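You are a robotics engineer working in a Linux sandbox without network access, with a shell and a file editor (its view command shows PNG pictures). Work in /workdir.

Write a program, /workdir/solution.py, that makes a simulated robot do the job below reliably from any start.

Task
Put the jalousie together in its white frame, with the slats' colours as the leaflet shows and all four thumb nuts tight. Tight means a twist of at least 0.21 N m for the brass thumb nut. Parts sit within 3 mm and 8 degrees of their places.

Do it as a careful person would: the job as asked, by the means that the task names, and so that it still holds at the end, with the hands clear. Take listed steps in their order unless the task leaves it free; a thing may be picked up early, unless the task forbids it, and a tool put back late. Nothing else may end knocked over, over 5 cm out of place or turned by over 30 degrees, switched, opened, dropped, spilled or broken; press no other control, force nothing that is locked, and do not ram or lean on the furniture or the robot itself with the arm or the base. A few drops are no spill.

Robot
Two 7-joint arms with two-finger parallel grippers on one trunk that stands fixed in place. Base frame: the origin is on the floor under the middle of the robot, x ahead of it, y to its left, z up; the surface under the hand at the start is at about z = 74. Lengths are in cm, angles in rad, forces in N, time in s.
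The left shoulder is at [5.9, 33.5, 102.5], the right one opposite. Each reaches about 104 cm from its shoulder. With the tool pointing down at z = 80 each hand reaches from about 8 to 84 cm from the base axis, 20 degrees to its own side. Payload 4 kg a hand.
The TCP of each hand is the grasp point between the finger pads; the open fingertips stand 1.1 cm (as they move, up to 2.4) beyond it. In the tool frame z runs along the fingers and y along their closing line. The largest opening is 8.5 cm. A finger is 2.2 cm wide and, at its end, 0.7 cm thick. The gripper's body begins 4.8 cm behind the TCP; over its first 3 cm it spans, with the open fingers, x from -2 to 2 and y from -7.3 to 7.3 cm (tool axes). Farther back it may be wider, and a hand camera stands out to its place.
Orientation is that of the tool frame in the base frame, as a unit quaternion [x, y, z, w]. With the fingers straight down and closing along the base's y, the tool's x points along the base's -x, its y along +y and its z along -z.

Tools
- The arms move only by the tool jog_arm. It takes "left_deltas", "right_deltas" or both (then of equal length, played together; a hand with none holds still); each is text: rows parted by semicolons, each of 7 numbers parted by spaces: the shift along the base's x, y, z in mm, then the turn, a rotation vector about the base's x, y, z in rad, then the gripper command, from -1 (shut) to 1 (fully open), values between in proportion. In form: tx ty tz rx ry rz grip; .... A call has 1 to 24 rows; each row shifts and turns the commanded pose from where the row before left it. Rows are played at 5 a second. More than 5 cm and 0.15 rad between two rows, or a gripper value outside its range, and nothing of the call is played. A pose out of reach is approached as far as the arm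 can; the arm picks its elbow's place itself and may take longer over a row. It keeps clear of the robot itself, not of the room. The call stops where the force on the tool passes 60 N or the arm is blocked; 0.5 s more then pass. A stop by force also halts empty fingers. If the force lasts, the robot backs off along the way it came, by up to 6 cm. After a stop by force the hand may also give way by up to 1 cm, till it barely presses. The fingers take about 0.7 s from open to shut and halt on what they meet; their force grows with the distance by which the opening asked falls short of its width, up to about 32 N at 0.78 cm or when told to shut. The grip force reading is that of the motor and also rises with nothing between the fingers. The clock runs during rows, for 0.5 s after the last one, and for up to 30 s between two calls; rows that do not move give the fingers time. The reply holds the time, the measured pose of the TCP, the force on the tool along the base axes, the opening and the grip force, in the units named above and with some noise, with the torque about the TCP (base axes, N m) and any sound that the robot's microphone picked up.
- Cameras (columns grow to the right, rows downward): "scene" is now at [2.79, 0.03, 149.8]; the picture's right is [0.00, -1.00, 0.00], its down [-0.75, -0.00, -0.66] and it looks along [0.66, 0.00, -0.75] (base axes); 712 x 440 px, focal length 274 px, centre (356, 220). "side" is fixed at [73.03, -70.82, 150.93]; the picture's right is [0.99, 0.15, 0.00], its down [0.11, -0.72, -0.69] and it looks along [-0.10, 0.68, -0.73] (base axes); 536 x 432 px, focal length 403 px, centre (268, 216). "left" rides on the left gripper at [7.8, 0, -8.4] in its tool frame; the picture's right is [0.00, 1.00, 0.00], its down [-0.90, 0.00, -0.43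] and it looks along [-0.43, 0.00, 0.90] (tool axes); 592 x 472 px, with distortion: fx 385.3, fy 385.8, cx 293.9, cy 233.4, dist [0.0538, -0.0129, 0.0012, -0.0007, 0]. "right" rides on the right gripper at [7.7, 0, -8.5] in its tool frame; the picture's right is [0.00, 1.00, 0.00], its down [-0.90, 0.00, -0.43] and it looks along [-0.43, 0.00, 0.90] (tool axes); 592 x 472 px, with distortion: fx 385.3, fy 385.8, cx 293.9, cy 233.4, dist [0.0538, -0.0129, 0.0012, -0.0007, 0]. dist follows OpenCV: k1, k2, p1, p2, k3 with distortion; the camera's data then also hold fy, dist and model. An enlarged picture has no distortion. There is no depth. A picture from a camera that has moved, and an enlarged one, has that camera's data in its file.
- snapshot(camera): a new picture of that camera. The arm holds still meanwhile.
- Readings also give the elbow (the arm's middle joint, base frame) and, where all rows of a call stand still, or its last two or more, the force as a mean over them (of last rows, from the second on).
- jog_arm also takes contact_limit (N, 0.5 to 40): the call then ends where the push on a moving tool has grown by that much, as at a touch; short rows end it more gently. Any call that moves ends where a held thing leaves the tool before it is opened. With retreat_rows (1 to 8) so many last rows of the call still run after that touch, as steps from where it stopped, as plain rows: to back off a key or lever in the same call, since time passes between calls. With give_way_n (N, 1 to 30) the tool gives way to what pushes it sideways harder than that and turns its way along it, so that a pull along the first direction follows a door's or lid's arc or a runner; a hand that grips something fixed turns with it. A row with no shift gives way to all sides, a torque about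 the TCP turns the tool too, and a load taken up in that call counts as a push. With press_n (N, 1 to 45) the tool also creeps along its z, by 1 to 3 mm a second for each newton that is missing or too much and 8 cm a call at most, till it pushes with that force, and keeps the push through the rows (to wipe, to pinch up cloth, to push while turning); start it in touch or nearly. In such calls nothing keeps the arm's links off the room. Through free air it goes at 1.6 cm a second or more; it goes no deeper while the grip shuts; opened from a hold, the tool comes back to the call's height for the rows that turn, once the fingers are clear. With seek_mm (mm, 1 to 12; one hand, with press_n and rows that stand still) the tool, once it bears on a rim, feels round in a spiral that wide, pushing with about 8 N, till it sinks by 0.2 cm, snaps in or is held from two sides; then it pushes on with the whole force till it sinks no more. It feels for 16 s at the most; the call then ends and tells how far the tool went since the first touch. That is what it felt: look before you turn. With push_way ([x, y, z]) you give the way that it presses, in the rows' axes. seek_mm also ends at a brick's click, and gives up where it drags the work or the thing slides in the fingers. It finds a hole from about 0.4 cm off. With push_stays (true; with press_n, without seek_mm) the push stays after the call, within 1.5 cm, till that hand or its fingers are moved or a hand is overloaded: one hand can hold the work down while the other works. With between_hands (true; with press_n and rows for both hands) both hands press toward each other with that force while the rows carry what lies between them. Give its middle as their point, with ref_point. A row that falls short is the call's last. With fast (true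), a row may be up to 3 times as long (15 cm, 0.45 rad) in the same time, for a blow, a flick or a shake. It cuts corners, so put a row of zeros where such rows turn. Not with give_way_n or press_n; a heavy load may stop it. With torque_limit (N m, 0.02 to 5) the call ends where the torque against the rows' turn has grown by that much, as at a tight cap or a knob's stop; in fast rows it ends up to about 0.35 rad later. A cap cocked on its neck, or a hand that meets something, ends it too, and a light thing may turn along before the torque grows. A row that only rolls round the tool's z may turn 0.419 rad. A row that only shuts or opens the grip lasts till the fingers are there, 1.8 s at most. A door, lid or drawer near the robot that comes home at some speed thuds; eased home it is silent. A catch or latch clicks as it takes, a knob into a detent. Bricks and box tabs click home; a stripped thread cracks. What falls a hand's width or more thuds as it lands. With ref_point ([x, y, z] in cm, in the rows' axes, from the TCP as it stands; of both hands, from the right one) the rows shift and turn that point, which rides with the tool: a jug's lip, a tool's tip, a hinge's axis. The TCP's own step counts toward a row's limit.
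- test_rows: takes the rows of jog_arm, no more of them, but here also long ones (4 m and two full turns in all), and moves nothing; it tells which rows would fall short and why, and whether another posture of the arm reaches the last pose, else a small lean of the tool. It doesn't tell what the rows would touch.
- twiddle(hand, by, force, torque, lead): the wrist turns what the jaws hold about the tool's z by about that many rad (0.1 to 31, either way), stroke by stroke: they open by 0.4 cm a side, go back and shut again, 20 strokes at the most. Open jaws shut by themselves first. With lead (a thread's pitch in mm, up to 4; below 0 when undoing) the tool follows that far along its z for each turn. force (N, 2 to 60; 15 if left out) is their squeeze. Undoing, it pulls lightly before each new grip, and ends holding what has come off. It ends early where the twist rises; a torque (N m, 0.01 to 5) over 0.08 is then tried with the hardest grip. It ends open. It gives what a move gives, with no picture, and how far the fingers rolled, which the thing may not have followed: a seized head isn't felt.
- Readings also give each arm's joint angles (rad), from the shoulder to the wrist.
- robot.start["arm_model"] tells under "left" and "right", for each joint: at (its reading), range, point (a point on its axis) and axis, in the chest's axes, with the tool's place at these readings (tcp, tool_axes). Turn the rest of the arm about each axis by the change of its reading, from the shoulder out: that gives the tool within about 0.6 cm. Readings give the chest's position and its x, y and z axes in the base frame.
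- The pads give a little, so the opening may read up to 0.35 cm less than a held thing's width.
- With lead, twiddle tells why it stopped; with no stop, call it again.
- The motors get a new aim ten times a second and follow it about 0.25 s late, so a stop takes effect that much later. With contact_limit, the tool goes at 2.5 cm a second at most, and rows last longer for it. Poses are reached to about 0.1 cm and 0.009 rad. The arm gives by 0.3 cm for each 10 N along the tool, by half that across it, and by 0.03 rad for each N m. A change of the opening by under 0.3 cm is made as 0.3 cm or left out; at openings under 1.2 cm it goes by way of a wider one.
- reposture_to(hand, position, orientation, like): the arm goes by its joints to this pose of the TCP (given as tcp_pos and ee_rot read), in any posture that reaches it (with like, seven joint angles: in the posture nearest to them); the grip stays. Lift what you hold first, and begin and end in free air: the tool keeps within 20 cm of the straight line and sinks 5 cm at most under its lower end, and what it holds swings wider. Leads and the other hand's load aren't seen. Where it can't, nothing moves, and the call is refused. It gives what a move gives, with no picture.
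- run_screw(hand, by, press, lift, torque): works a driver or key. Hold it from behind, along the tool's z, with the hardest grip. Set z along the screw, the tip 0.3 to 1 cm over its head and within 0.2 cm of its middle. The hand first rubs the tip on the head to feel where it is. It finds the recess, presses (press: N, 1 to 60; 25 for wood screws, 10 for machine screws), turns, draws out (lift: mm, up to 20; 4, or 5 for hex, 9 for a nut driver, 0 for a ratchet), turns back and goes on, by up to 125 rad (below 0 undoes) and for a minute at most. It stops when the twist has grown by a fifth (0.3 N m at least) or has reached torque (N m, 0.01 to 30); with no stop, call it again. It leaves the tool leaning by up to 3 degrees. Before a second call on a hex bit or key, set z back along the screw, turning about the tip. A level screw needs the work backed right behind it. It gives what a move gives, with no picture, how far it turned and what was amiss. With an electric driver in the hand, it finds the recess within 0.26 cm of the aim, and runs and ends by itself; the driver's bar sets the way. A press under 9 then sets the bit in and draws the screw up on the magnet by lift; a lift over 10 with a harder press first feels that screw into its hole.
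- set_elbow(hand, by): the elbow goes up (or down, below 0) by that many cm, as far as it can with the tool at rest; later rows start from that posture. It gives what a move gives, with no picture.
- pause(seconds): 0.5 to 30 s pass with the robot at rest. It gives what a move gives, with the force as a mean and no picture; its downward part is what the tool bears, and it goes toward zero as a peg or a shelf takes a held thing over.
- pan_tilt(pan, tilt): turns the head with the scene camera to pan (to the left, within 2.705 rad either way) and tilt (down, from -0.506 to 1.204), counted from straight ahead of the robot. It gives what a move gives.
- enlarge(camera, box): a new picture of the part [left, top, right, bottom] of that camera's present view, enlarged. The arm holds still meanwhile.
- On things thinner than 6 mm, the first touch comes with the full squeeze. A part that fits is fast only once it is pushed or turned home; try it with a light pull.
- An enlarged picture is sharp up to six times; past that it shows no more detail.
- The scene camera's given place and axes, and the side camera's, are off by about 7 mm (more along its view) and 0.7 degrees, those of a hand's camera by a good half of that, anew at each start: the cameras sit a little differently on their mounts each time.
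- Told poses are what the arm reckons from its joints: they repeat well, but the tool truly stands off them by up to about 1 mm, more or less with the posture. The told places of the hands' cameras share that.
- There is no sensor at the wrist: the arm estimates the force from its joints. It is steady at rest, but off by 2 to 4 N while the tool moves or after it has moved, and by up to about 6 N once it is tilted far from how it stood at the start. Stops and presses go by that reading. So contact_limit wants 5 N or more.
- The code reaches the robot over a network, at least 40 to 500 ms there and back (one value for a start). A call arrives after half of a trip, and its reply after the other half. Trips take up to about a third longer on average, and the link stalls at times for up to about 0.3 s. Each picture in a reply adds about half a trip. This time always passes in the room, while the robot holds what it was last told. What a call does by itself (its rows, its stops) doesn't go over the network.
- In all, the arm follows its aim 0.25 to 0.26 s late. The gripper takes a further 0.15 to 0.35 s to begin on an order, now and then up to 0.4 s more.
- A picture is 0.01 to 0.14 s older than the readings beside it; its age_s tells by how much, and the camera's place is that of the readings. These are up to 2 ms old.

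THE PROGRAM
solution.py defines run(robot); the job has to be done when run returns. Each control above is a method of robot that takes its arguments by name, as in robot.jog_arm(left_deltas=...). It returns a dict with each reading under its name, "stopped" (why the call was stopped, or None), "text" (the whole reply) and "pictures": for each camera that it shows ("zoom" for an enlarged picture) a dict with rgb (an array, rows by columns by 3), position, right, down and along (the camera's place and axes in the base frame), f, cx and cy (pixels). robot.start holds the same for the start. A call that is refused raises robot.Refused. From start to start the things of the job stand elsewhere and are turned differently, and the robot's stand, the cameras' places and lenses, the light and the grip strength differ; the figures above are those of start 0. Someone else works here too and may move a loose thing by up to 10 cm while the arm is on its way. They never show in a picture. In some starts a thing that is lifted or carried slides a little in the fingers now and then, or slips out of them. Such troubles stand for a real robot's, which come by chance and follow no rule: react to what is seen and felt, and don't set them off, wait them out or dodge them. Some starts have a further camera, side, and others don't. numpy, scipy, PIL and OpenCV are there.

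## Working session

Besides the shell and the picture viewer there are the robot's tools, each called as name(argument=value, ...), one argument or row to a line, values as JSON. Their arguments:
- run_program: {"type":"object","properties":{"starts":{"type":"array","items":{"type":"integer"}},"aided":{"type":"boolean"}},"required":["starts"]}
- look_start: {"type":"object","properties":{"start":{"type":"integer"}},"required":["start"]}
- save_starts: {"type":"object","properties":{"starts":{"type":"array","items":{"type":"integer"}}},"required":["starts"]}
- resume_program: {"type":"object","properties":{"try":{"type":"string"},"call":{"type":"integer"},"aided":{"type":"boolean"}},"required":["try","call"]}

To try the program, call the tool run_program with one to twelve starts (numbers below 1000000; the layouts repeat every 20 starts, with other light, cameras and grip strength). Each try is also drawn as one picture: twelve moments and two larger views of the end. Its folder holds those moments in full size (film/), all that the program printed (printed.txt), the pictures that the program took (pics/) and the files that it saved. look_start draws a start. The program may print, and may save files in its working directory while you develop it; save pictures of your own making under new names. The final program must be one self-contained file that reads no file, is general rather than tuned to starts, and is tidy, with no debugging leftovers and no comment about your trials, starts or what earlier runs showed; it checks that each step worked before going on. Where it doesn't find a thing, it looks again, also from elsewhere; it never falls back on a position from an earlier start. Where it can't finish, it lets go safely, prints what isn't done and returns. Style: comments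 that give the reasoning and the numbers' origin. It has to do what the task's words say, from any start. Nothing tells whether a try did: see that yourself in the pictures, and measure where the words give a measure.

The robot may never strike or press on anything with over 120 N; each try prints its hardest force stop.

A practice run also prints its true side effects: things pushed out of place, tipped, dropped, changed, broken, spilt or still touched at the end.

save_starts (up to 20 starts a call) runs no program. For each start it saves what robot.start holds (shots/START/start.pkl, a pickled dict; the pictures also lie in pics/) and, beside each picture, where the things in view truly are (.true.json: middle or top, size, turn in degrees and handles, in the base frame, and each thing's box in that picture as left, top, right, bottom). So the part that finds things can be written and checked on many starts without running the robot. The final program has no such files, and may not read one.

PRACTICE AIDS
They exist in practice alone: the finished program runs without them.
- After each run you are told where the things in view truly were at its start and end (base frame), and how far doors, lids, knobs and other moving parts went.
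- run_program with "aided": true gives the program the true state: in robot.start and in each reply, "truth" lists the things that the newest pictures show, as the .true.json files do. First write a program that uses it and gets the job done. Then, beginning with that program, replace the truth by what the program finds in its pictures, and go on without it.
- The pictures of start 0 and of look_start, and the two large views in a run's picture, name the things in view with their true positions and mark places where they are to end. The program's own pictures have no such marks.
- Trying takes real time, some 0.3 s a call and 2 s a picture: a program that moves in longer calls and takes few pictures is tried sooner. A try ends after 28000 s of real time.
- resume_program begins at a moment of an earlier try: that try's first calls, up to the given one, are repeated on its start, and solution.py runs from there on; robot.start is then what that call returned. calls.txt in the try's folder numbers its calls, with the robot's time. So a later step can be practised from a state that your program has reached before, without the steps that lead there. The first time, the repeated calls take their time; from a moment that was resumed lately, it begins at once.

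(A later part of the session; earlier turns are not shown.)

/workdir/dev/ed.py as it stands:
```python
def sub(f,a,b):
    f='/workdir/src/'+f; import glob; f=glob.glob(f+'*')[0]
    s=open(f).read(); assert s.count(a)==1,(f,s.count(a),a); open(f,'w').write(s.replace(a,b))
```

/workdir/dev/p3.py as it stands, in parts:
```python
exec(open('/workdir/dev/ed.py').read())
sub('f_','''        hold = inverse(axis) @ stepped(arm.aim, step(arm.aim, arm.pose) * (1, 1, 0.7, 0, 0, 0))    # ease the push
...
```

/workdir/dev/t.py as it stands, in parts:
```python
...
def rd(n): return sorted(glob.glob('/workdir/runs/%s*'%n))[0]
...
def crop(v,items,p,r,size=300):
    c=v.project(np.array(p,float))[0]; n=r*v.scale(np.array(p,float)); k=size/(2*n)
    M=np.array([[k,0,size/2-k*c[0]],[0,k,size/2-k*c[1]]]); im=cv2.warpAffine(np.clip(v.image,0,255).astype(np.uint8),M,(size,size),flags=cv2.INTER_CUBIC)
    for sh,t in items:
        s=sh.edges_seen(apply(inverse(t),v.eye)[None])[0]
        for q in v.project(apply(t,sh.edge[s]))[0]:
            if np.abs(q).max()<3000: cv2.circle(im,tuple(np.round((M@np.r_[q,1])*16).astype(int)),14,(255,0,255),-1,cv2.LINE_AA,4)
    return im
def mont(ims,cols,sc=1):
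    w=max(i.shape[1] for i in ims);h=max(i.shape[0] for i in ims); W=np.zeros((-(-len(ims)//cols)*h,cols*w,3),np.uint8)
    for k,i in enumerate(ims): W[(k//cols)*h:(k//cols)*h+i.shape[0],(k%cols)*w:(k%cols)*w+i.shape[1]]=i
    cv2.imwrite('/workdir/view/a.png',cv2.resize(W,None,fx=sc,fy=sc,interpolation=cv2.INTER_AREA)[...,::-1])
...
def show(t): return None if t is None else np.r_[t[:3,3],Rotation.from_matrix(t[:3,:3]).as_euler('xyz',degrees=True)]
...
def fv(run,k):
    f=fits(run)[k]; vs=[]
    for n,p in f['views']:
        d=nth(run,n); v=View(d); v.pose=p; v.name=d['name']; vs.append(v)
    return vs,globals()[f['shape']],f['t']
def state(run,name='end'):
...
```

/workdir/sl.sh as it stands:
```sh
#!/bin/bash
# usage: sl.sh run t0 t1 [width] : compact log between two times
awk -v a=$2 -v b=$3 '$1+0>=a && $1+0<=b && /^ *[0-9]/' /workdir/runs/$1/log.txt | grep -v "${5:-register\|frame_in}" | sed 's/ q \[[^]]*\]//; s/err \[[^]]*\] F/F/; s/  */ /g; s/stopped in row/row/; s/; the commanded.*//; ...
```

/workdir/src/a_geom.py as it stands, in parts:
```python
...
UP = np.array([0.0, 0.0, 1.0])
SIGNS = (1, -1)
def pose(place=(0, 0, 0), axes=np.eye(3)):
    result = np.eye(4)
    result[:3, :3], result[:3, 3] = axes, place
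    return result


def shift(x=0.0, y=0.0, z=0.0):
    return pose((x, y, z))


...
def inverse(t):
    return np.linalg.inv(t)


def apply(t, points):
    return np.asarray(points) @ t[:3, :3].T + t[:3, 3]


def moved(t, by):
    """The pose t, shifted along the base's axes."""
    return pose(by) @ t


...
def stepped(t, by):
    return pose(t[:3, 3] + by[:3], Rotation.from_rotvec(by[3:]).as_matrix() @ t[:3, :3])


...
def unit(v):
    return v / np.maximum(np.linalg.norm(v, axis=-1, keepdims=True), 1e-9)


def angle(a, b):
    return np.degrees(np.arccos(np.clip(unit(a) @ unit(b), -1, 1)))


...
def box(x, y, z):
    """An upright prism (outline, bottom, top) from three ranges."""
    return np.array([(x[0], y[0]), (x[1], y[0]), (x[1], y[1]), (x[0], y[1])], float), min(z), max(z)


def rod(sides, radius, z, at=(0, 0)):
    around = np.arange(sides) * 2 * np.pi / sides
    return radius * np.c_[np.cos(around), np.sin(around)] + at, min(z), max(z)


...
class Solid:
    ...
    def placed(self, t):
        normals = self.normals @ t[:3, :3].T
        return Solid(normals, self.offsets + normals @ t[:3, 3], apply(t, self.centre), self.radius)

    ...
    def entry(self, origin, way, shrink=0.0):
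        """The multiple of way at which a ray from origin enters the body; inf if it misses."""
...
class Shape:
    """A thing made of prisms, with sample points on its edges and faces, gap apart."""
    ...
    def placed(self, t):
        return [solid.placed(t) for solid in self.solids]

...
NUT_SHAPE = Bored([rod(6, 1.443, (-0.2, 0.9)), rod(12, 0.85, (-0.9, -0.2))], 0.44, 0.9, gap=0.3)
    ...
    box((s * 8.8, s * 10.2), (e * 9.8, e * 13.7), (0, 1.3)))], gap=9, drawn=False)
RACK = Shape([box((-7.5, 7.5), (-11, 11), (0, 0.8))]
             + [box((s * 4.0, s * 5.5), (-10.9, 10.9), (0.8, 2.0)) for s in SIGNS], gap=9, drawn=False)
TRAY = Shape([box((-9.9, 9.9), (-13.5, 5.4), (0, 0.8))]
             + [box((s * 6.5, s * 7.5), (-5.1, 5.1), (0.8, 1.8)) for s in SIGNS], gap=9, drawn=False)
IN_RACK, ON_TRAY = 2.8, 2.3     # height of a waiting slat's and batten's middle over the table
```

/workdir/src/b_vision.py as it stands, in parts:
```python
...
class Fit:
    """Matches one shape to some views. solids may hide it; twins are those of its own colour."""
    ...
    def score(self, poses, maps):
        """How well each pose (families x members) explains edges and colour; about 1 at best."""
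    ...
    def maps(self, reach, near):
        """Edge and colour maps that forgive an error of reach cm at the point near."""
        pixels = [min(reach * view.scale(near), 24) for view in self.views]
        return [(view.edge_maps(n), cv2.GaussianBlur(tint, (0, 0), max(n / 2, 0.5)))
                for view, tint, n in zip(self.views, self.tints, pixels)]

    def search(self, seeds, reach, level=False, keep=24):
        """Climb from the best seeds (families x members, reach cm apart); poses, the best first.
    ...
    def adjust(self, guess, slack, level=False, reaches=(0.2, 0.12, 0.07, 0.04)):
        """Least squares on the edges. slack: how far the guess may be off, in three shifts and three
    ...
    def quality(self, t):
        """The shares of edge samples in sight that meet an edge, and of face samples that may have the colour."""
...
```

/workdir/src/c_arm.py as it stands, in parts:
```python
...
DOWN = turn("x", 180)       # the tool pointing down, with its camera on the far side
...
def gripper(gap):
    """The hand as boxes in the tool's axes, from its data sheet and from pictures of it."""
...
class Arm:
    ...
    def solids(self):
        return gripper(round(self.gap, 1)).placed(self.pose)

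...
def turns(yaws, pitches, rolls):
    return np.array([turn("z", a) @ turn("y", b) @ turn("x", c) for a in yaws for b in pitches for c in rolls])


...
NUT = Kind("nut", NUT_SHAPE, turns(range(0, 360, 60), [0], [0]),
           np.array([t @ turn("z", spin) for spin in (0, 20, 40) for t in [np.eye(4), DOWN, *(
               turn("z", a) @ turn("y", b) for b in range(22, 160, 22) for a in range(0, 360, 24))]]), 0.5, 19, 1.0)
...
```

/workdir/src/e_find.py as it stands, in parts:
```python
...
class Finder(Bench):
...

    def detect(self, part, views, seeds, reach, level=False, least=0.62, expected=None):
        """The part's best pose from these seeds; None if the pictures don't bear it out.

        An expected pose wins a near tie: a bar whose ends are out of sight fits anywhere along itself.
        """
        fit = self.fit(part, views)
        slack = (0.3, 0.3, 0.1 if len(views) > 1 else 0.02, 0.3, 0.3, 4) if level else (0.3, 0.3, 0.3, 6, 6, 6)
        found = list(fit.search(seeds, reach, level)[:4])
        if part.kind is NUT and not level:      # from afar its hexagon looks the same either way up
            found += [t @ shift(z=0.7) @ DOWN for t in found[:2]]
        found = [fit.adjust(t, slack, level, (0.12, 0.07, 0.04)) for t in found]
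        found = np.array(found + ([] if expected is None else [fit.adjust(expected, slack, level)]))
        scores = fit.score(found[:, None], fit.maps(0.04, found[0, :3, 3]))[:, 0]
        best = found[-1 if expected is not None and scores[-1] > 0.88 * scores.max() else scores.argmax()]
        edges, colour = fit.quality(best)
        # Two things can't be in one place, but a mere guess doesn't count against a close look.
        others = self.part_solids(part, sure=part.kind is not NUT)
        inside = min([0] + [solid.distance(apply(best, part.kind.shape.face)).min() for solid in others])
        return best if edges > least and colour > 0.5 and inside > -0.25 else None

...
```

View /workdir/view/a.png

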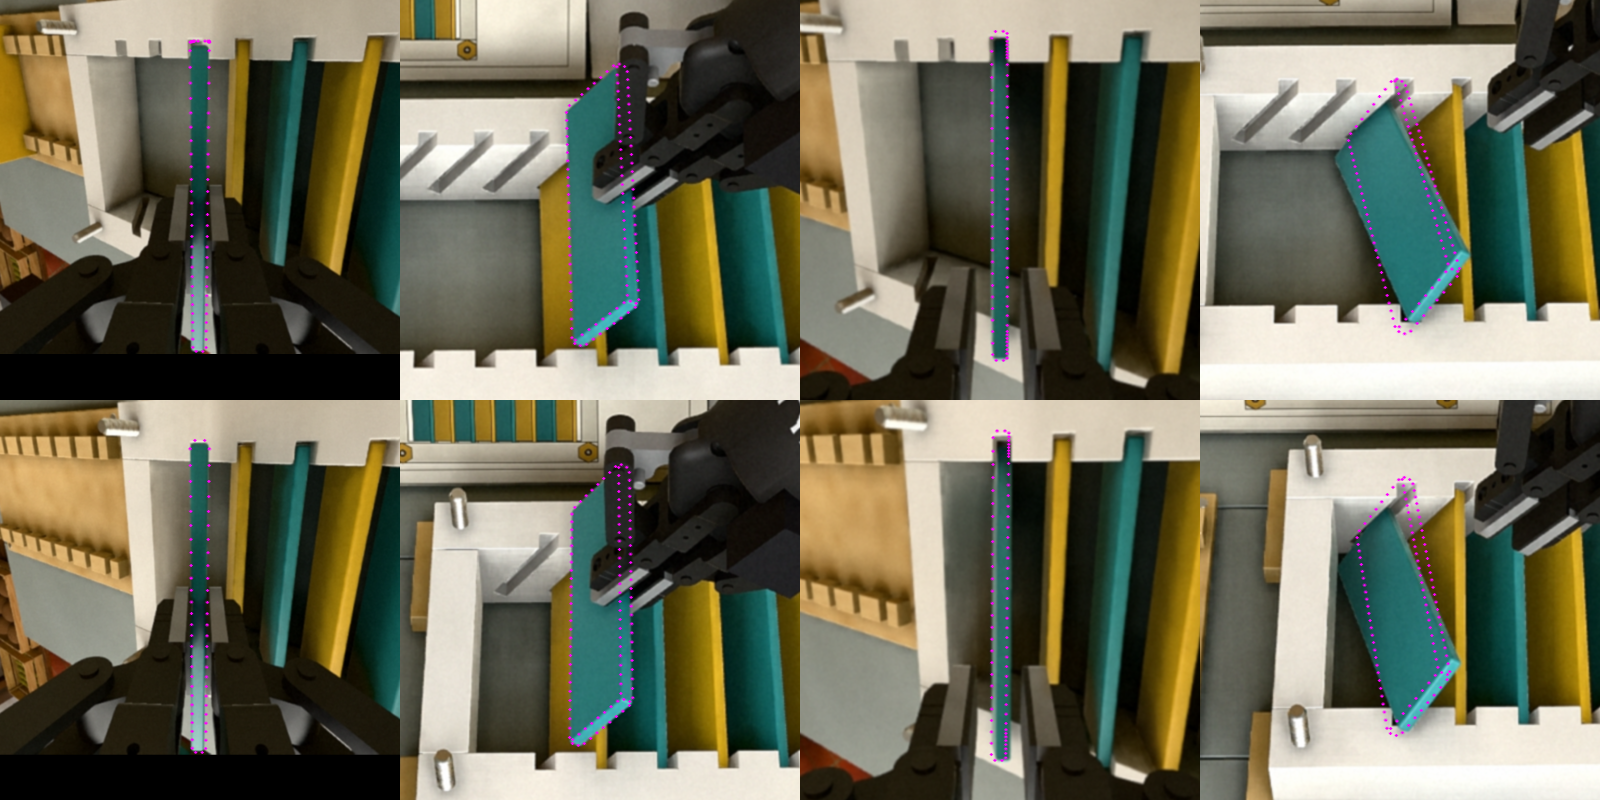

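```bash
cd /workdir && for r in 017_start20 017_start32 017_start39; do grep "CAL" runs/$r/log.txt | sed 's/{.*}//' | cut -c1-150; grep "feel right.*tilt 3[3-9]" runs/$r/log.txt | sed 's/err \[[^]]*\] F/F/; s/ q \[[^]]*\]//; s/  */ /g' | cut -c1-140; done
```

```text
  61.9 CAL [73.85 -0.58 78.29][ 0.   0.  -0.1]  TRUE [74.0, -0.5, 77.3] yaw -90.0 tilt 0 err [-0.15 -0.08  0.99]
 359.8 feel right short -0.09 F [ 0.2 0.8 -0.9] TRUE [74.0, -8.9, 78.6] yaw 90.0 tilt 36 err [-0.27 -0.03 -0.04]
 587.3 feel right short 0.00 F [-0.8 -0.8 -1.1] TRUE [74.0, -6.2, 78.7] yaw -90.0 tilt 35 err [-0.24 -0.01 -0.02]
 661.0 feel right short 0.01 F [ 1.2 1. -3.1] TRUE [73.9, -3.5, 78.7] yaw 90.0 tilt 36 err [-0.16 -0.12 -0.09]
 735.0 feel right short -0.04 F [ 0. -1.1 -3.4] TRUE [74.0, -0.8, 78.7] yaw 90.0 tilt 37 err [-0.25 0.03 -0.07]
 807.6 feel right short 0.01 F [ 0.8 -1.2 -1.9] TRUE [73.9, 1.9, 78.6] yaw 90.0 tilt 36 err [-0.16 -0.12 0.04]
 882.2 feel right short -0.05 F [-0.9 0.2 -3.2] TRUE [74.0, 4.6, 78.6] yaw 90.0 tilt 36 err [-0.23 -0.07 0.04]
 956.0 feel right short 0.05 F [-0.3 -2. -2.3] TRUE [74.0, 7.3, 78.7] yaw 90.0 tilt 35 err [-0.2 -0.11 0.12]
  58.6 CAL [ 74.02 -10.46  78.39][0.  0.  0.1]  TRUE [74.0, -10.5, 77.3] yaw -90.0 tilt 0 err [0.02 0.04 1.09]
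 126.4 feel right short -0.08 F [1.2 0.5 0.6] TRUE [74.0, -21.5, 78.6] yaw -89.0 tilt 35 err [-0.01 0.07 0.01]
 199.3 feel right short 0.04 F [ 1.2 -0.9 -1.4] TRUE [74.0, -18.9, 78.6] yaw 90.0 tilt 35 err [-0.07 0.05 0.18]
 231.8 feel right short -0.00 F [ 2.6 -0.7 3.3] TRUE [74.0, -16.1, 78.6] yaw -89.0 tilt 35 err [-0.1 -0.03 0.19]
 301.3 feel right short 0.01 F [0.6 1.4 2.8] TRUE [74.0, -13.5, 78.6] yaw 90.0 tilt 35 err [-0.07 0.05 0.15]
 375.9 feel right short 0.00 F [ 2.6 -0.9 0.7] TRUE [74.0, -10.8, 78.6] yaw 90.0 tilt 36 err [ 0.02 -0.03 0.1 ]
 445.5 feel right short 0.02 F [ 3.7 -1.7 1. ] TRUE [74.0, -8.1, 78.7] yaw 90.0 tilt 36 err [-0. 0.05 0.12]
 515.5 feel right short -0.01 F [ 1.6 -0.6 1. ] TRUE [74.0, -5.4, 78.6] yaw 90.0 tilt 35 err [-0.02 -0.05 0.18]
 584.8 feel right short 0.02 F [ 2. -1.3 2.6] TRUE [74.0, -2.7, 78.7] yaw 90.0 tilt 36 err [-0.04 -0.04 0.15]
  60.4 CAL [54.01 -5.52 78.33][ 0.   0.  -0.1]  TRUE [54.0, -5.5, 77.3] yaw -90.0 tilt 0 err [ 0.01 -0.02  1.03]
 129.0 feel right short 0.05 F [-0.4 -1.4 -0.2] TRUE [53.9, -16.6, 78.8] yaw -90.0 tilt 36 err [ 0.07 0.02 -0.12]
 164.7 feel right short 0.05 F [-0.3 -0.1 0.4] TRUE [53.9, -13.9, 78.7] yaw -90.0 tilt 37 err [ 0.08 0.03 -0.05]
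 198.3 feel right short -0.02 F [-0.3 -1.7 0.3] TRUE [54.0, -11.1, 78.6] yaw -90.0 tilt 35 err [-0.09 -0.04 0.08]
 270.9 feel right short 0.08 F [-0.3 0.6 2.8] TRUE [54.0, -8.5, 78.7] yaw 90.0 tilt 37 err [-0.06 -0.02 0.01]
 304.6 feel right short 0.01 F [-0.6 -2.6 -0.7] TRUE [53.9, -5.8, 78.8] yaw -90.0 tilt 36 err [ 0.05 0.02 -0.02]
 378.3 feel right short 1.16 F [-1. -0.4 -0.4] TRUE [53.8, -3.7, 79.8] yaw 90.0 tilt 36 err [ 0.17 -0.07 0.02]
 386.2 feel right short 0.21 F [ 2.3 -1.2 5.2] TRUE [53.8, -3.2, 79.1] yaw 89.0 tilt 38 err [ 0.28 -0.05 -0.06]
 478.2 feel right short -0.03 F [-0.2 -1.1 0.8] TRUE [53.9, -3.0, 78.7] yaw 90.0 tilt 36 err [ 0.01 -0.09 0.18]
 511.1 feel right short -0.01 F [ 1.9 -2.3 0.7] TRUE [53.9, -0.3, 78.7] yaw -90.0 tilt 36 err [0.08 0.02 0.06]
 585.0 feel right short 1.16 F [ 1.6 -0.1 1. ] TRUE [53.8, 1.7, 79.8] yaw 90.0 tilt 36 err [ 0.12 -0.05 0.1 ]
 592.7 feel right short 0.31 F [ 1.7 -2.8 4.6] TRUE [53.8, 2.1, 79.2] yaw 89.0 tilt 37 err [ 0.19 0.01 -0. ]
 682.9 feel right short 0.25 F [ 2.2 -0.5 5.7] TRUE [53.9, 2.1, 79.1] yaw 88.0 tilt 37 err [ 0.26 0.04 -0. ]
 770.7 feel right short -0.02 F [-0.2 -0.3 -0.8] TRUE [53.9, 2.3, 78.8] yaw 90.0 tilt 35 err [ 0.06 -0.1 0.12]
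```

```bash
cd /workdir && ./sl.sh 017_start39 885 1040 200 | grep -v "blobs\|nut None"; ./sl.sh 017_start32 1700 1735 200 | grep -v "blobs\|nut None"
```

```text
 885.0 detect nut [41.1 -13.3 74.75][-7.6 21.1 -23. ] (177, [115, 116], [0.68, 1.0]) 1.9s TRUE [41.4, -13.3, 74.9] yaw 68.0 tilt 0 err [-0.3 0. -0.15]
 885.0 plan nut [41.1 -13.3 74.7] 0.1s right cost 4.4 w 2.5 grip [-0.55 -0.32 2.09][-0. -20. 30.] skew 0 goal [61.44 6.85 80.95][0. 0. 29.8]
 890.1 detect nut [41.04 -13.3 74.74][-7.6 21.1 -23.2] (178, [117], [0.67, 1.0]) 0.3s TRUE [41.4, -13.3, 74.9] yaw 68.0 tilt 0 err [-0.36 0. -0.16]
 897.5 feel right short -0.06 F [0.9 0.1 0.2] 
 898.9 held right gap 2.53 25.0 TRUE [41.4, -13.4, 75.0] yaw 67.0 tilt 4 err [-0.35 0.02 -0.27]
 900.5 feel right short -0.05 F [0.5 -0.3 -0.7] TRUE [41.5, -13.4, 76.8] yaw 67.0 tilt 4 err [-0.39 -0.04 -0.27]
 905.1 gauge [0.1 0.22 0.4 17.58 -11.15 -0.54] (180, [118], [0.96, 1.0]) TRUE [61.6, 7.1, 83.7] yaw 121.0 tilt 22 err [-0.06 0.03 0.03]
 905.1 TROUBLE the nut has slid too far in the fingers
 907.3 feel right short -0.12 F [-0.3 0.4 -2.2] TRUE [61.6, 7.0, 85.0] yaw 121.0 tilt 22 err [-0.09 0.04 0.07]
 913.0 STOP row 9 (right hand): touch
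 913.0 feel right short 0.22 F [0.5 0.7 0.7] TRUE [41.1, 16.5, 74.9] yaw 90.0 tilt 1 err [-0.02 0.07 0.12]
 924.7 frame [53.98 -5.52 78.33][-0. 0. -0.3] (181, [119], [0.9, 0.96])
 924.7 frame [53.97 -5.52 78.33][-0. -0. -0.2] (182, [121], [0.91, 0.96])
 924.7 detect nut [47.64 -42.59 76.01][0.2 -0.4 44.7] (183, [122], [0.95, 1.0]) 1.0s TRUE [47.9, -42.8, 75.7] yaw 135.0 tilt 0 err [-0.26 0.21 0.31]
 924.7 detect nut [38.02 -40.14 74.76][-0.6 -0.5 34.4] (185, [122], [0.98, 1.0]) 0.8s TRUE [38.0, -40.1, 74.9] yaw -175.0 tilt 0 err [0.02 -0.04 -0.14]
 924.7 detect nut [55.36 -37.26 76.36][0.4 -0.2 112.2] (187, [122], [0.85, 1.0]) 0.8s TRUE [55.8, -37.6, 75.7] yaw -37.0 tilt 0 err [-0.44 0.34 0.66]
 924.7 detect nut [41.14 16.48 74.86][0.3 0.3 -120.4] (190, [124], [0.96, 1.0]) 0.9s TRUE [41.1, 16.5, 74.9] yaw 90.0 tilt 0 err [0.04 -0.02 -0.04]
 941.2 detect nut [40.97 16.5 74.61][0.2 2.3 -0.3] (191, [125, 126], [0.82, 1.0]) 2.5s TRUE [41.1, 16.5, 74.9] yaw 90.0 tilt 0 err [-0.13 -0. -0.29]
 941.2 plan nut [41. 16.5 74.6] 0.4s right cost 5.6 w 2.5 grip [-0.55 -0.32 2.09][-0. -20. 30.] skew 0 goal [61.43 6.84 80.95][-0. 0. 29.7]
 956.0 detect nut [41.04 16.53 74.62][0.2 2.3 -1.1] (192, [127], [0.98, 0.95]) 0.3s TRUE [41.1, 16.5, 74.9] yaw 90.0 tilt 0 err [-0.06 0.03 -0.28]
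 963.2 feel right short -0.01 F [0.1 -0.5 -0.3] 
 964.7 TROUBLE the jaws missed the nut
 972.9 frame [53.91 -5.52 78.33][-0. -0. -0.3] (193, [128], [0.9, 0.96])
 972.9 frame [53.9 -5.52 78.33][-0. -0. -0.3] (194, [130], [0.92, 0.96])
 972.9 detect nut [37.93 -40.05 74.92][-0.5 0.3 94.3] (195, [131], [1.0, 1.0]) 0.8s TRUE [38.0, -40.1, 74.9] yaw -175.0 tilt 0 err [-0.07 0.05 0.02]
 972.9 detect nut [47.67 -42.61 75.96][0.2 -0. -15.4] (197, [131], [0.96, 1.0]) 0.8s TRUE [47.9, -42.8, 75.7] yaw 135.0 tilt 0 err [-0.23 0.19 0.26]
 972.9 detect nut [55.29 -37.21 76.45][0.1 0.6 -7. ] (199, [131], [0.85, 1.0]) 0.8s TRUE [55.8, -37.6, 75.7] yaw -37.0 tilt 0 err [-0.51 0.39 0.75]
 972.9 detect nut [43.16 25.86 74.91][0.1 -0.5 -0.2] (202, [133], [0.95, 1.0]) 0.9s TRUE [43.1, 25.9, 74.9] yaw 90.0 tilt 0 err [0.06 -0.04 0.01]
 988.8 detect nut [43.03 25.83 74.7 ][1.6 1.2 60.5] (203, [134, 135], [0.92, 1.0]) 1.8s TRUE [43.1, 25.9, 74.9] yaw 90.0 tilt 0 err [-0.07 -0.07 -0.2 ]
 988.8 plan nut [43. 25.8 74.7] 0.2s right cost 4.3 w 2.5 grip [-0.55 -0.32 2.09][-0. -20. 30.] skew 0 goal [61.38 6.83 80.95][-0. 0. 29.7]
1001.3 detect nut [43.07 25.93 74.71][-0.2 2. -0. ] (204, [136], [1.0, 0.95]) 0.2s TRUE [43.1, 25.9, 74.9] yaw 90.0 tilt 0 err [-0.03 0.03 -0.19]
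1008.5 feel right short -0.05 F [-1.1 0.3 -0.1] 
1010.0 held right gap 2.53 24.2 TRUE [43.2, 25.8, 74.9] yaw 90.0 tilt 0 err [-0.1 0.08 -0.19]
1011.7 feel right short -0.04 F [-0.4 0.4 -1.6] TRUE [43.1, 25.9, 76.6] yaw 90.0 tilt 1 err [-0.02 0. -0.19]
1014.9 gauge [-0.04 0.05 0.33 0.73 -1.44 -0.22] (206, [137], [1.0, 0.95]) TRUE [61.5, 6.7, 83.6] yaw 119.0 tilt 2 err [0.01 0.09 0.13]
1021.0 feel right short 0.21 F [-1.3 -0.4 3.1] TRUE [61.4, 6.8, 80.9] yaw 120.0 tilt 0 err [-0. 0.07 0.16]
1701.4 detect nut [68.69 -50.89 74.9 ][-2.4 0.2 -69.3] (212, [121, 122], [0.91, 0.98]) 3.1s TRUE [68.7, -51.0, 74.9] yaw -99.0 tilt 0 err [-0.01 0.11 -0. ]
1701.4 plan nut [68.7 -50.9 74.9] 0.1s right cost 3.3 w 2.5 grip [-0. 0. 2.2][-0. 0. 30.] skew 0 goal [66.58 -22.8 81.01][-0. 0. 44.7]
1709.4 detect nut [68.67 -50.91 74.91][-1.3 -1.7 -128.7] (213, [123], [0.88, 0.99]) 0.4s TRUE [68.7, -51.0, 74.9] yaw -99.0 tilt 0 err [-0.03 0.09 0.01]
1716.3 feel right short -0.03 F [1.2 0.6 3.2] 
1717.8 TROUBLE the jaws missed the nut
1725.1 frame [74.06 -10.46 78.39][-0. -0. -0.2] (214, [124], [0.96, 0.99])
1725.1 frame [74.06 -10.45 78.39][-0. -0. -0.3] (215, [126], [0.96, 0.99])
1725.1 detect nut [77.02 -51.96 74.56][-0.6 0.1 48.6] (217, [127], [0.9, 1.0]) 1.0s TRUE [76.5, -51.7, 74.9] yaw -101.0 tilt 0 err [0.52 -0.26 -0.34]
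1734.6 detect nut [76.3 -51.63 74.95][11.2 -3.2 109.3] (218, [128, 129], [0.98, 0.98]) 2.9s TRUE [76.5, -51.7, 74.9] yaw -101.0 tilt 0 err [-0.2 0.07 0.05]
1734.6 plan nut [76.3 -51.6 75. ] 0.1s right cost 4.9 w 2.5 grip [-0.8 -0.46 1.95][-0. -30. 30.] skew 0 goal [66.6 -22.83 81.01][-0. -0. 14.8]
```

```bash
cd /workdir && python3 - <<'E'
exec(open('dev/ed.py').read())
sub('e_','''    def detect(self, part, views, seeds, reach, level=False, least=0.62, expected=None):
        """The part's best pose from these seeds; None if the pictures don't bear it out.

        An expected pose wins a near tie: a bar whose ends are out of sight fits anywhere along itself.
        """
        fit = self.fit(part, views)
        slack = (0.3, 0.3, 0.1 if len(views) > 1 else 0.02, 0.3, 0.3, 4) if level else (0.3, 0.3, 0.3, 6, 6, 6)
        found = list(fit.search(seeds, reach, level)[:4])
        if part.kind is NUT and not level:      # from afar its hexagon looks the same either way up
            found += [t @ shift(z=0.7) @ DOWN for t in found[:2]]
        found = [fit.adjust(t, slack, level, (0.12, 0.07, 0.04)) for t in found]
        found = np.array(found + ([] if expected is None else [fit.adjust(expected, slack, level)]))
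        scores = fit.score(found[:, None], fit.maps(0.04, found[0, :3, 3]))[:, 0]
        best = found[-1 if expected is not None and scores[-1] > 0.88 * scores.max() else scores.argmax()]
''','''    def laid_flat(self, part, t):
        """The pose t, with its lowest face level and on the table or a fixture's base if that is near."""
        axes = t[:3, 2:3].T if part.kind is NUT else t[:3, :3].T
        up = max([*axes, *-axes], key=lambda axis: axis[2])
        t = stepped(t, np.r_[0, 0, 0, unit(np.cross(up, UP)) * np.radians(angle(up, UP))])
        heights = apply(t, part.kind.shape.corners)[:, 2].min() - self.table - np.array([0, BASE_HEIGHT])
        height = min(heights, key=abs)
        return moved(t, -height * UP) if abs(height) < 0.4 else t

    def detect(self, part, views, seeds, reach, level=False, least=0.62, expected=None):
        """The part's best pose from these seeds; None if the pictures don't bear it out.

        The likely poses, the expected one or else those that lie flat, win a near tie. Pictures tell a
        small thing's tilt poorly, and a bar whose ends are out of sight fits anywhere along itself.
        """
        fit = self.fit(part, views)
        found = list(fit.search(seeds, reach, level)[:4])
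        if level:
            slack = (0.3, 0.3, 0.1 if len(views) > 1 else 0.02, 0.3, 0.3, 4)
            likely = [] if expected is None else [fit.adjust(expected, slack, level)]
        else:
            slack = (0.3, 0.3, 0.3, 6, 6, 6)
            if part.kind is NUT:        # from afar its hexagon looks the same either way up
                found += [t @ shift(z=0.7) @ DOWN for t in found[:2]]
            likely = [fit.adjust(self.laid_flat(part, t), (0.3, 0.3, 0.03, 0.01, 0.01, 6), level=True) for t in found]
        found = np.array([fit.adjust(t, slack, level, (0.12, 0.07, 0.04)) for t in found] + likely)
        scores = fit.score(found[:, None], fit.maps(0.04, found[0, :3, 3]))[:, 0]
        scores[len(found) - len(likely):] += 0.13 * np.abs(scores.max())
        best = found[scores.argmax()]
''')
sub('a_','''RACK = Shape([box((-7.5, 7.5), (-11, 11), (0, 0.8))]
             + [box((s * 4.0, s * 5.5), (-10.9, 10.9), (0.8, 2.0)) for s in SIGNS], gap=9, drawn=False)
TRAY = Shape([box((-9.9, 9.9), (-13.5, 5.4), (0, 0.8))]
             + [box((s * 6.5, s * 7.5), (-5.1, 5.1), (0.8, 1.8)) for s in SIGNS], gap=9, drawn=False)
''','''BASE_HEIGHT = 0.8
RACK = Shape([box((-7.5, 7.5), (-11, 11), (0, BASE_HEIGHT))]
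             + [box((s * 4.0, s * 5.5), (-10.9, 10.9), (BASE_HEIGHT, 2.0)) for s in SIGNS], gap=9, drawn=False)
TRAY = Shape([box((-9.9, 9.9), (-13.5, 5.4), (0, BASE_HEIGHT))]
             + [box((s * 6.5, s * 7.5), (-5.1, 5.1), (BASE_HEIGHT, 1.8)) for s in SIGNS], gap=9, drawn=False)
''')
E
cat > dev/q10.py <<'E'
exec(open('/workdir/dev/t.py').read())
import re
from multiprocessing import Pool
def cases(run):
    go=False
    for l in open(rd(run)+'/log.txt'):
        if re.search('STEP [1-9]',l): go=True
        m=re.search(r'detect (\w+) .* \((\d+), \[\d+, \d+\].*TRUE (\[.*?\]) yaw (\S+) tilt (\d+)',l)
        if m and go: yield run,m[1],int(m[2]),np.array(eval(m[3])),int(m[5])
def one(c):
    run,kind,k,p,true=c; j=state(run,'end'); vs,sh,t=fv(run,k)
    arm=j.left if 'left' in vs[0].name else j.right
    for v in vs: v.blind=gripper(8.5).placed(v.told@inverse(arm.camera))
    for q in j.slats+j.battens+j.nuts: q.pose=None
    part={'nut':j.nuts,'slat':j.slats,'batten':j.battens}[kind][0]
    if kind=='slat': part.colour=max(('yellow','teal'),key=lambda c:Fit(vs,sh,c).quality(t)[1])
    near=t[:3,3]+.2+part.kind.reach*np.array(list(itertools.product((0,-1,1),repeat=3)))
    t0=time.time(); r=j.detect(part,vs,np.array([pose(x) for x in near])@part.kind.turns[:,None],part.kind.reach)
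    f=lambda t:np.array([np.nan]*2) if t is None else np.r_[(angle(t[:3,2],UP) if kind=='nut' else min(angle(t[:3,2],UP),angle(t[:3,2],-UP)))-true,t[2,3]-p[2]]
    return c,np.r_[f(t),f(r)],time.time()-t0
C=[c for run in sys.argv[1:] for c in cases(run)]
R=Pool(os.cpu_count()).map(one,C)
for c,e,dt in R:
    if not (np.abs(e)<(5,.25,1.5,.15)).all(): print(c[0][4:],*c[1:],e)
E=np.array([r[1] for r in R]); print(len(R),np.sqrt(np.nanmean(E**2,0)),np.mean([r[2] for r in R]))
E
time python3 dev/q10.py 017_start32 017_start39 017_start20 016_start0 016_start6 016_start10 016_start12 016_start14 016_start19
```

```text
start32 nut 176 [ 77.5 -52.3  74.9] 0 [11.58  0.06  0.   -0.22]
start32 nut 212 [ 68.7 -51.   74.9] 0 [ 2.44 -0.    0.   -0.23]
start32 nut 218 [ 76.5 -51.7  74.9] 0 [11.66  0.05  0.   -0.51]
start39 slat 117 [53.5  3.1 77.8] 46 [-0.81 -0.15 -0.83 -0.15]
start39 slat 127 [53.7  3.  77.7] 46 [-1.63 -0.02 -1.64 -0.03]
start39 nut 177 [ 41.4 -13.3  74.9] 0 [22.4  -0.15  0.   -0.36]
start39 nut 191 [41.1 16.5 74.9] 0 [ 2.28 -0.29  0.   -0.35]
start39 nut 203 [43.1 25.9 74.9] 0 [ 2.   -0.2   0.   -0.31]
start39 nut 225 [ 38.  -40.1  74.9] 0 [ 1.59 -0.1   0.   -0.29]
start6 nut 99 [ 69.9 -22.5  74.9] 0 [ 1.87 -0.03  0.   -0.21]
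start10 nut 98 [ 70.9 -51.8  74.9] 0 [176.46   0.69   0.    -0.41]
start10 nut 107 [ 70.9 -51.8  74.9] 0 [175.47   0.69   0.    -0.57]
start10 nut 115 [ 70.9 -51.8  74.9] 0 [176.3    0.68   0.    -0.43]
start10 nut 123 [ 70.9 -51.8  74.9] 0 [176.48   0.71   0.    -0.02]
start12 nut 106 [ 76.3 -37.1  75.7] 180 [-2.1   0.04   nan   nan]
start12 nut 125 [ 76.3 -37.1  75.7] 180 [-1.84  0.09   nan   nan]
start12 nut 129 [ 76.3 -37.1  75.7] 180 [-2.11  0.05   nan   nan]
start12 nut 133 [ 76.3 -37.1  75.7] 180 [-2.41  0.03   nan   nan]
start12 nut 146 [ 68.7 -51.   74.9] 0 [ 1.63 -0.08  0.   -0.29]
start12 nut 155 [ 76.3 -37.1  75.7] 180 [-1.33  0.05   nan   nan]
start12 nut 161 [ 76.3 -37.1  75.7] 180 [-1.46  0.04   nan   nan]
start12 nut 165 [ 76.3 -37.1  75.7] 180 [-1.05  0.07   nan   nan]
start12 nut 167 [ 76.3 -37.1  75.7] 180 [-1.82  0.09   nan   nan]
98 [35.74  0.16  0.2   0.14] 3.733007146387684
real	3m20.516s
user	5m46.157s
sys	0m17.382s
```

```bash
cd /workdir && python3 - <<'E'
exec(open('dev/ed.py').read())
sub('e_','''        """The pose t, with its lowest face level and on the table or a fixture's base if that is near."""''','''        """The pose t with its lowest face flat on what is under it; None if nothing is, within 6 mm."""''')
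sub('e_','''        heights = apply(t, part.kind.shape.corners)[:, 2].min() - self.table - np.array([0, BASE_HEIGHT])
        height = min(heights, key=abs)
        return moved(t, -height * UP) if abs(height) < 0.4 else t
''','''        level = apply(t, part.kind.shape.corners)[:, 2].min() + 0.6
        probes = np.c_[rod(4, 0.4, (0, 0), t[:2, 3])[0], np.full(4, level)]     # the fixtures are known to 4 mm
        fall = min([level - self.table] + [solid.entry(probes, -UP).min() for solid in self.solids(part)])
        return moved(t, (0.6 - fall) * UP) if fall < 1.2 else None
''')
sub('e_','''            likely = [fit.adjust(self.laid_flat(part, t), (0.3, 0.3, 0.03, 0.01, 0.01, 6), level=True) for t in found]
''','''            flat = [self.laid_flat(part, t) for t in found]
            likely = [fit.adjust(t, (0.3, 0.3, 0.005, 0.01, 0.01, 6), level=True) for t in flat if t is not None]
''')
sub('a_','''BASE_HEIGHT = 0.8
''','')
s=open('src/a_geom.py').read().replace('BASE_HEIGHT','0.8'); open('src/a_geom.py','w').write(s)
s=open('dev/q10.py').read()
s=s.replace("    t0=time.time(); r=j.detect","    Q=[]; oq=Fit.quality; Fit.quality=lambda s,t:(Q.append(oq(s,t)),Q[-1])[1]\n    t0=time.time(); r=j.detect").replace("    return c,np.r_[f(t),f(r)],","    Fit.quality=oq\n    return c,np.r_[f(t),f(r),Q[-1]],").replace("(5,.25,1.5,.15)","(5,.25,1.5,.15,2,2)")
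open('dev/q10.py','w').write(s)
E
time python3 dev/q10.py 017_start32 017_start39 017_start20 016_start6 016_start10 016_start12 016_start19
```

```text
start32 nut 165 [81.5  1.9 80.2] 0 [0.92 0.01 2.38 0.   0.87 1.  ]
start32 nut 176 [ 77.5 -52.3  74.9] 0 [11.58  0.06  0.    0.11  0.92  0.99]
start32 nut 218 [ 76.5 -51.7  74.9] 0 [11.66  0.05  0.    0.11  0.95  0.99]
start39 slat 117 [53.5  3.1 77.8] 46 [-0.81 -0.15 -0.83 -0.15  0.75  1.  ]
start39 slat 127 [53.7  3.  77.7] 46 [-1.63 -0.02 -1.64 -0.03  0.79  1.  ]
start39 nut 177 [ 41.4 -13.3  74.9] 0 [22.4  -0.15  0.    0.04  0.86  1.  ]
start39 nut 191 [41.1 16.5 74.9] 0 [ 2.28 -0.29  1.07 -0.29  0.75  1.  ]
start39 nut 203 [43.1 25.9 74.9] 0 [ 2.   -0.2   0.91 -0.18  0.8   1.  ]
start6 nut 116 [61.5  6.8 80.4] 0 [ 0.32 -0.    2.28  0.    0.93  1.  ]
start10 nut 98 [ 70.9 -51.8  74.9] 0 [176.46   0.69   0.    -0.01   0.97   0.99]
start10 nut 107 [ 70.9 -51.8  74.9] 0 [175.47   0.69   0.    -0.01   0.97   0.97]
start10 nut 115 [ 70.9 -51.8  74.9] 0 [176.3    0.68   0.    -0.01   0.98   0.97]
start10 nut 123 [ 70.9 -51.8  74.9] 0 [176.48   0.71   0.    -0.01   0.97   0.97]
start12 nut 106 [ 76.3 -37.1  75.7] 180 [-2.1   0.04   nan   nan  0.6   1.  ]
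start12 nut 125 [ 76.3 -37.1  75.7] 180 [-1.84  0.09   nan   nan  0.59  1.  ]
start12 nut 129 [ 76.3 -37.1  75.7] 180 [-2.11  0.05   nan   nan  0.58  1.  ]
start12 nut 133 [ 76.3 -37.1  75.7] 180 [-2.41  0.03   nan   nan  0.6   1.  ]
start12 nut 155 [ 76.3 -37.1  75.7] 180 [-1.33  0.05   nan   nan  0.58  1.  ]
start12 nut 157 [ 76.3 -37.1  75.7] 180 [-1.33  0.06   nan   nan  0.61  1.  ]
start12 nut 159 [ 76.3 -37.1  75.7] 180 [-1.33  0.07   nan   nan  0.6   1.  ]
start12 nut 161 [ 76.3 -37.1  75.7] 180 [-1.46  0.04   nan   nan  0.6   1.  ]
start12 nut 165 [ 76.3 -37.1  75.7] 180 [-1.05  0.07   nan   nan  0.61  1.  ]
start12 nut 167 [ 76.3 -37.1  75.7] 180 [-1.82  0.09   nan   nan  0.59  1.  ]
88 [37.71  0.16  0.49  0.06  0.86  0.99] 3.514467881484465
real	2m39.231s
user	4m51.738s
sys	0m14.966s
```

```bash
cd /workdir && cat > dev/q9.py <<'E'
exec(open('/workdir/dev/t.py').read())
ims=[]
for run,k in (('016_start12',106),('016_start12',157),('017_start39',191)):
    j=state(run,'end'); vs,sh,t=fv(run,k)
    for q in j.slats+j.battens+j.nuts: q.pose=None
    arm=j.left if 'left' in vs[0].name else j.right
    for v in vs: v.blind=gripper(8.5).placed(v.told@inverse(arm.camera))
    fit=j.fit(j.nuts[0],vs); f=j.laid_flat(j.nuts[0],t); print(show(t),show(f))
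    f=fit.adjust(f,(0.3, 0.3, 0.005, 0.01, 0.01, 6),level=True); t2=fit.adjust(t,(.3,.3,.3,6,6,6))
    print(fit.score(np.array([[t2],[f]]),fit.maps(.04,t[:3,3])).ravel(),fit.quality(t2),fit.quality(f),show(t2),show(f))
    ims+=[crop(v,[(NUT_SHAPE,x)],t[:3,3],2.3,330) for x in (t2,f) for v in vs]
mont(ims,4)
E
python3 dev/q9.py
```

```text
[  76.37  -37.07   75.74 -178.25    1.16  -21.85] [  76.37  -37.07   75.7  -180.      0.    -21.87]
[0.48 0.49] (np.float64(0.6815286624203821), np.float64(1.0000000000000002)) (np.float64(0.6086956521739131), np.float64(1.0000000000000002)) [  76.37  -37.07   75.74 -177.67    1.4   -21.89] [  76.37  -37.06   75.7  -180.      0.    -21.9 ]
[ 76.38 -37.08  75.76 178.89  -0.73 157.93] [ 76.38 -37.08  75.7  180.    -0.   157.92]
[0.52 0.53] (np.float64(0.6305732484076433), np.float64(1.0)) (np.float64(0.6086956521739131), np.float64(1.0)) [ 76.38 -37.08  75.75 177.46  -0.9  158.02] [ 76.38 -37.06  75.7  180.    -0.   158.05]
[40.97 16.5  74.61  0.23  2.27 -0.32] [40.97 16.5  74.95  0.    0.   -0.32]
[0.49 0.3 ] (np.float64(0.75), np.float64(1.0000000000000002)) (np.float64(0.648854961832061), np.float64(0.9729260454735705)) [40.99 16.5  74.6   0.67  0.86 -0.58] [41.07 16.35 74.95  0.    0.   -0.48]
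```

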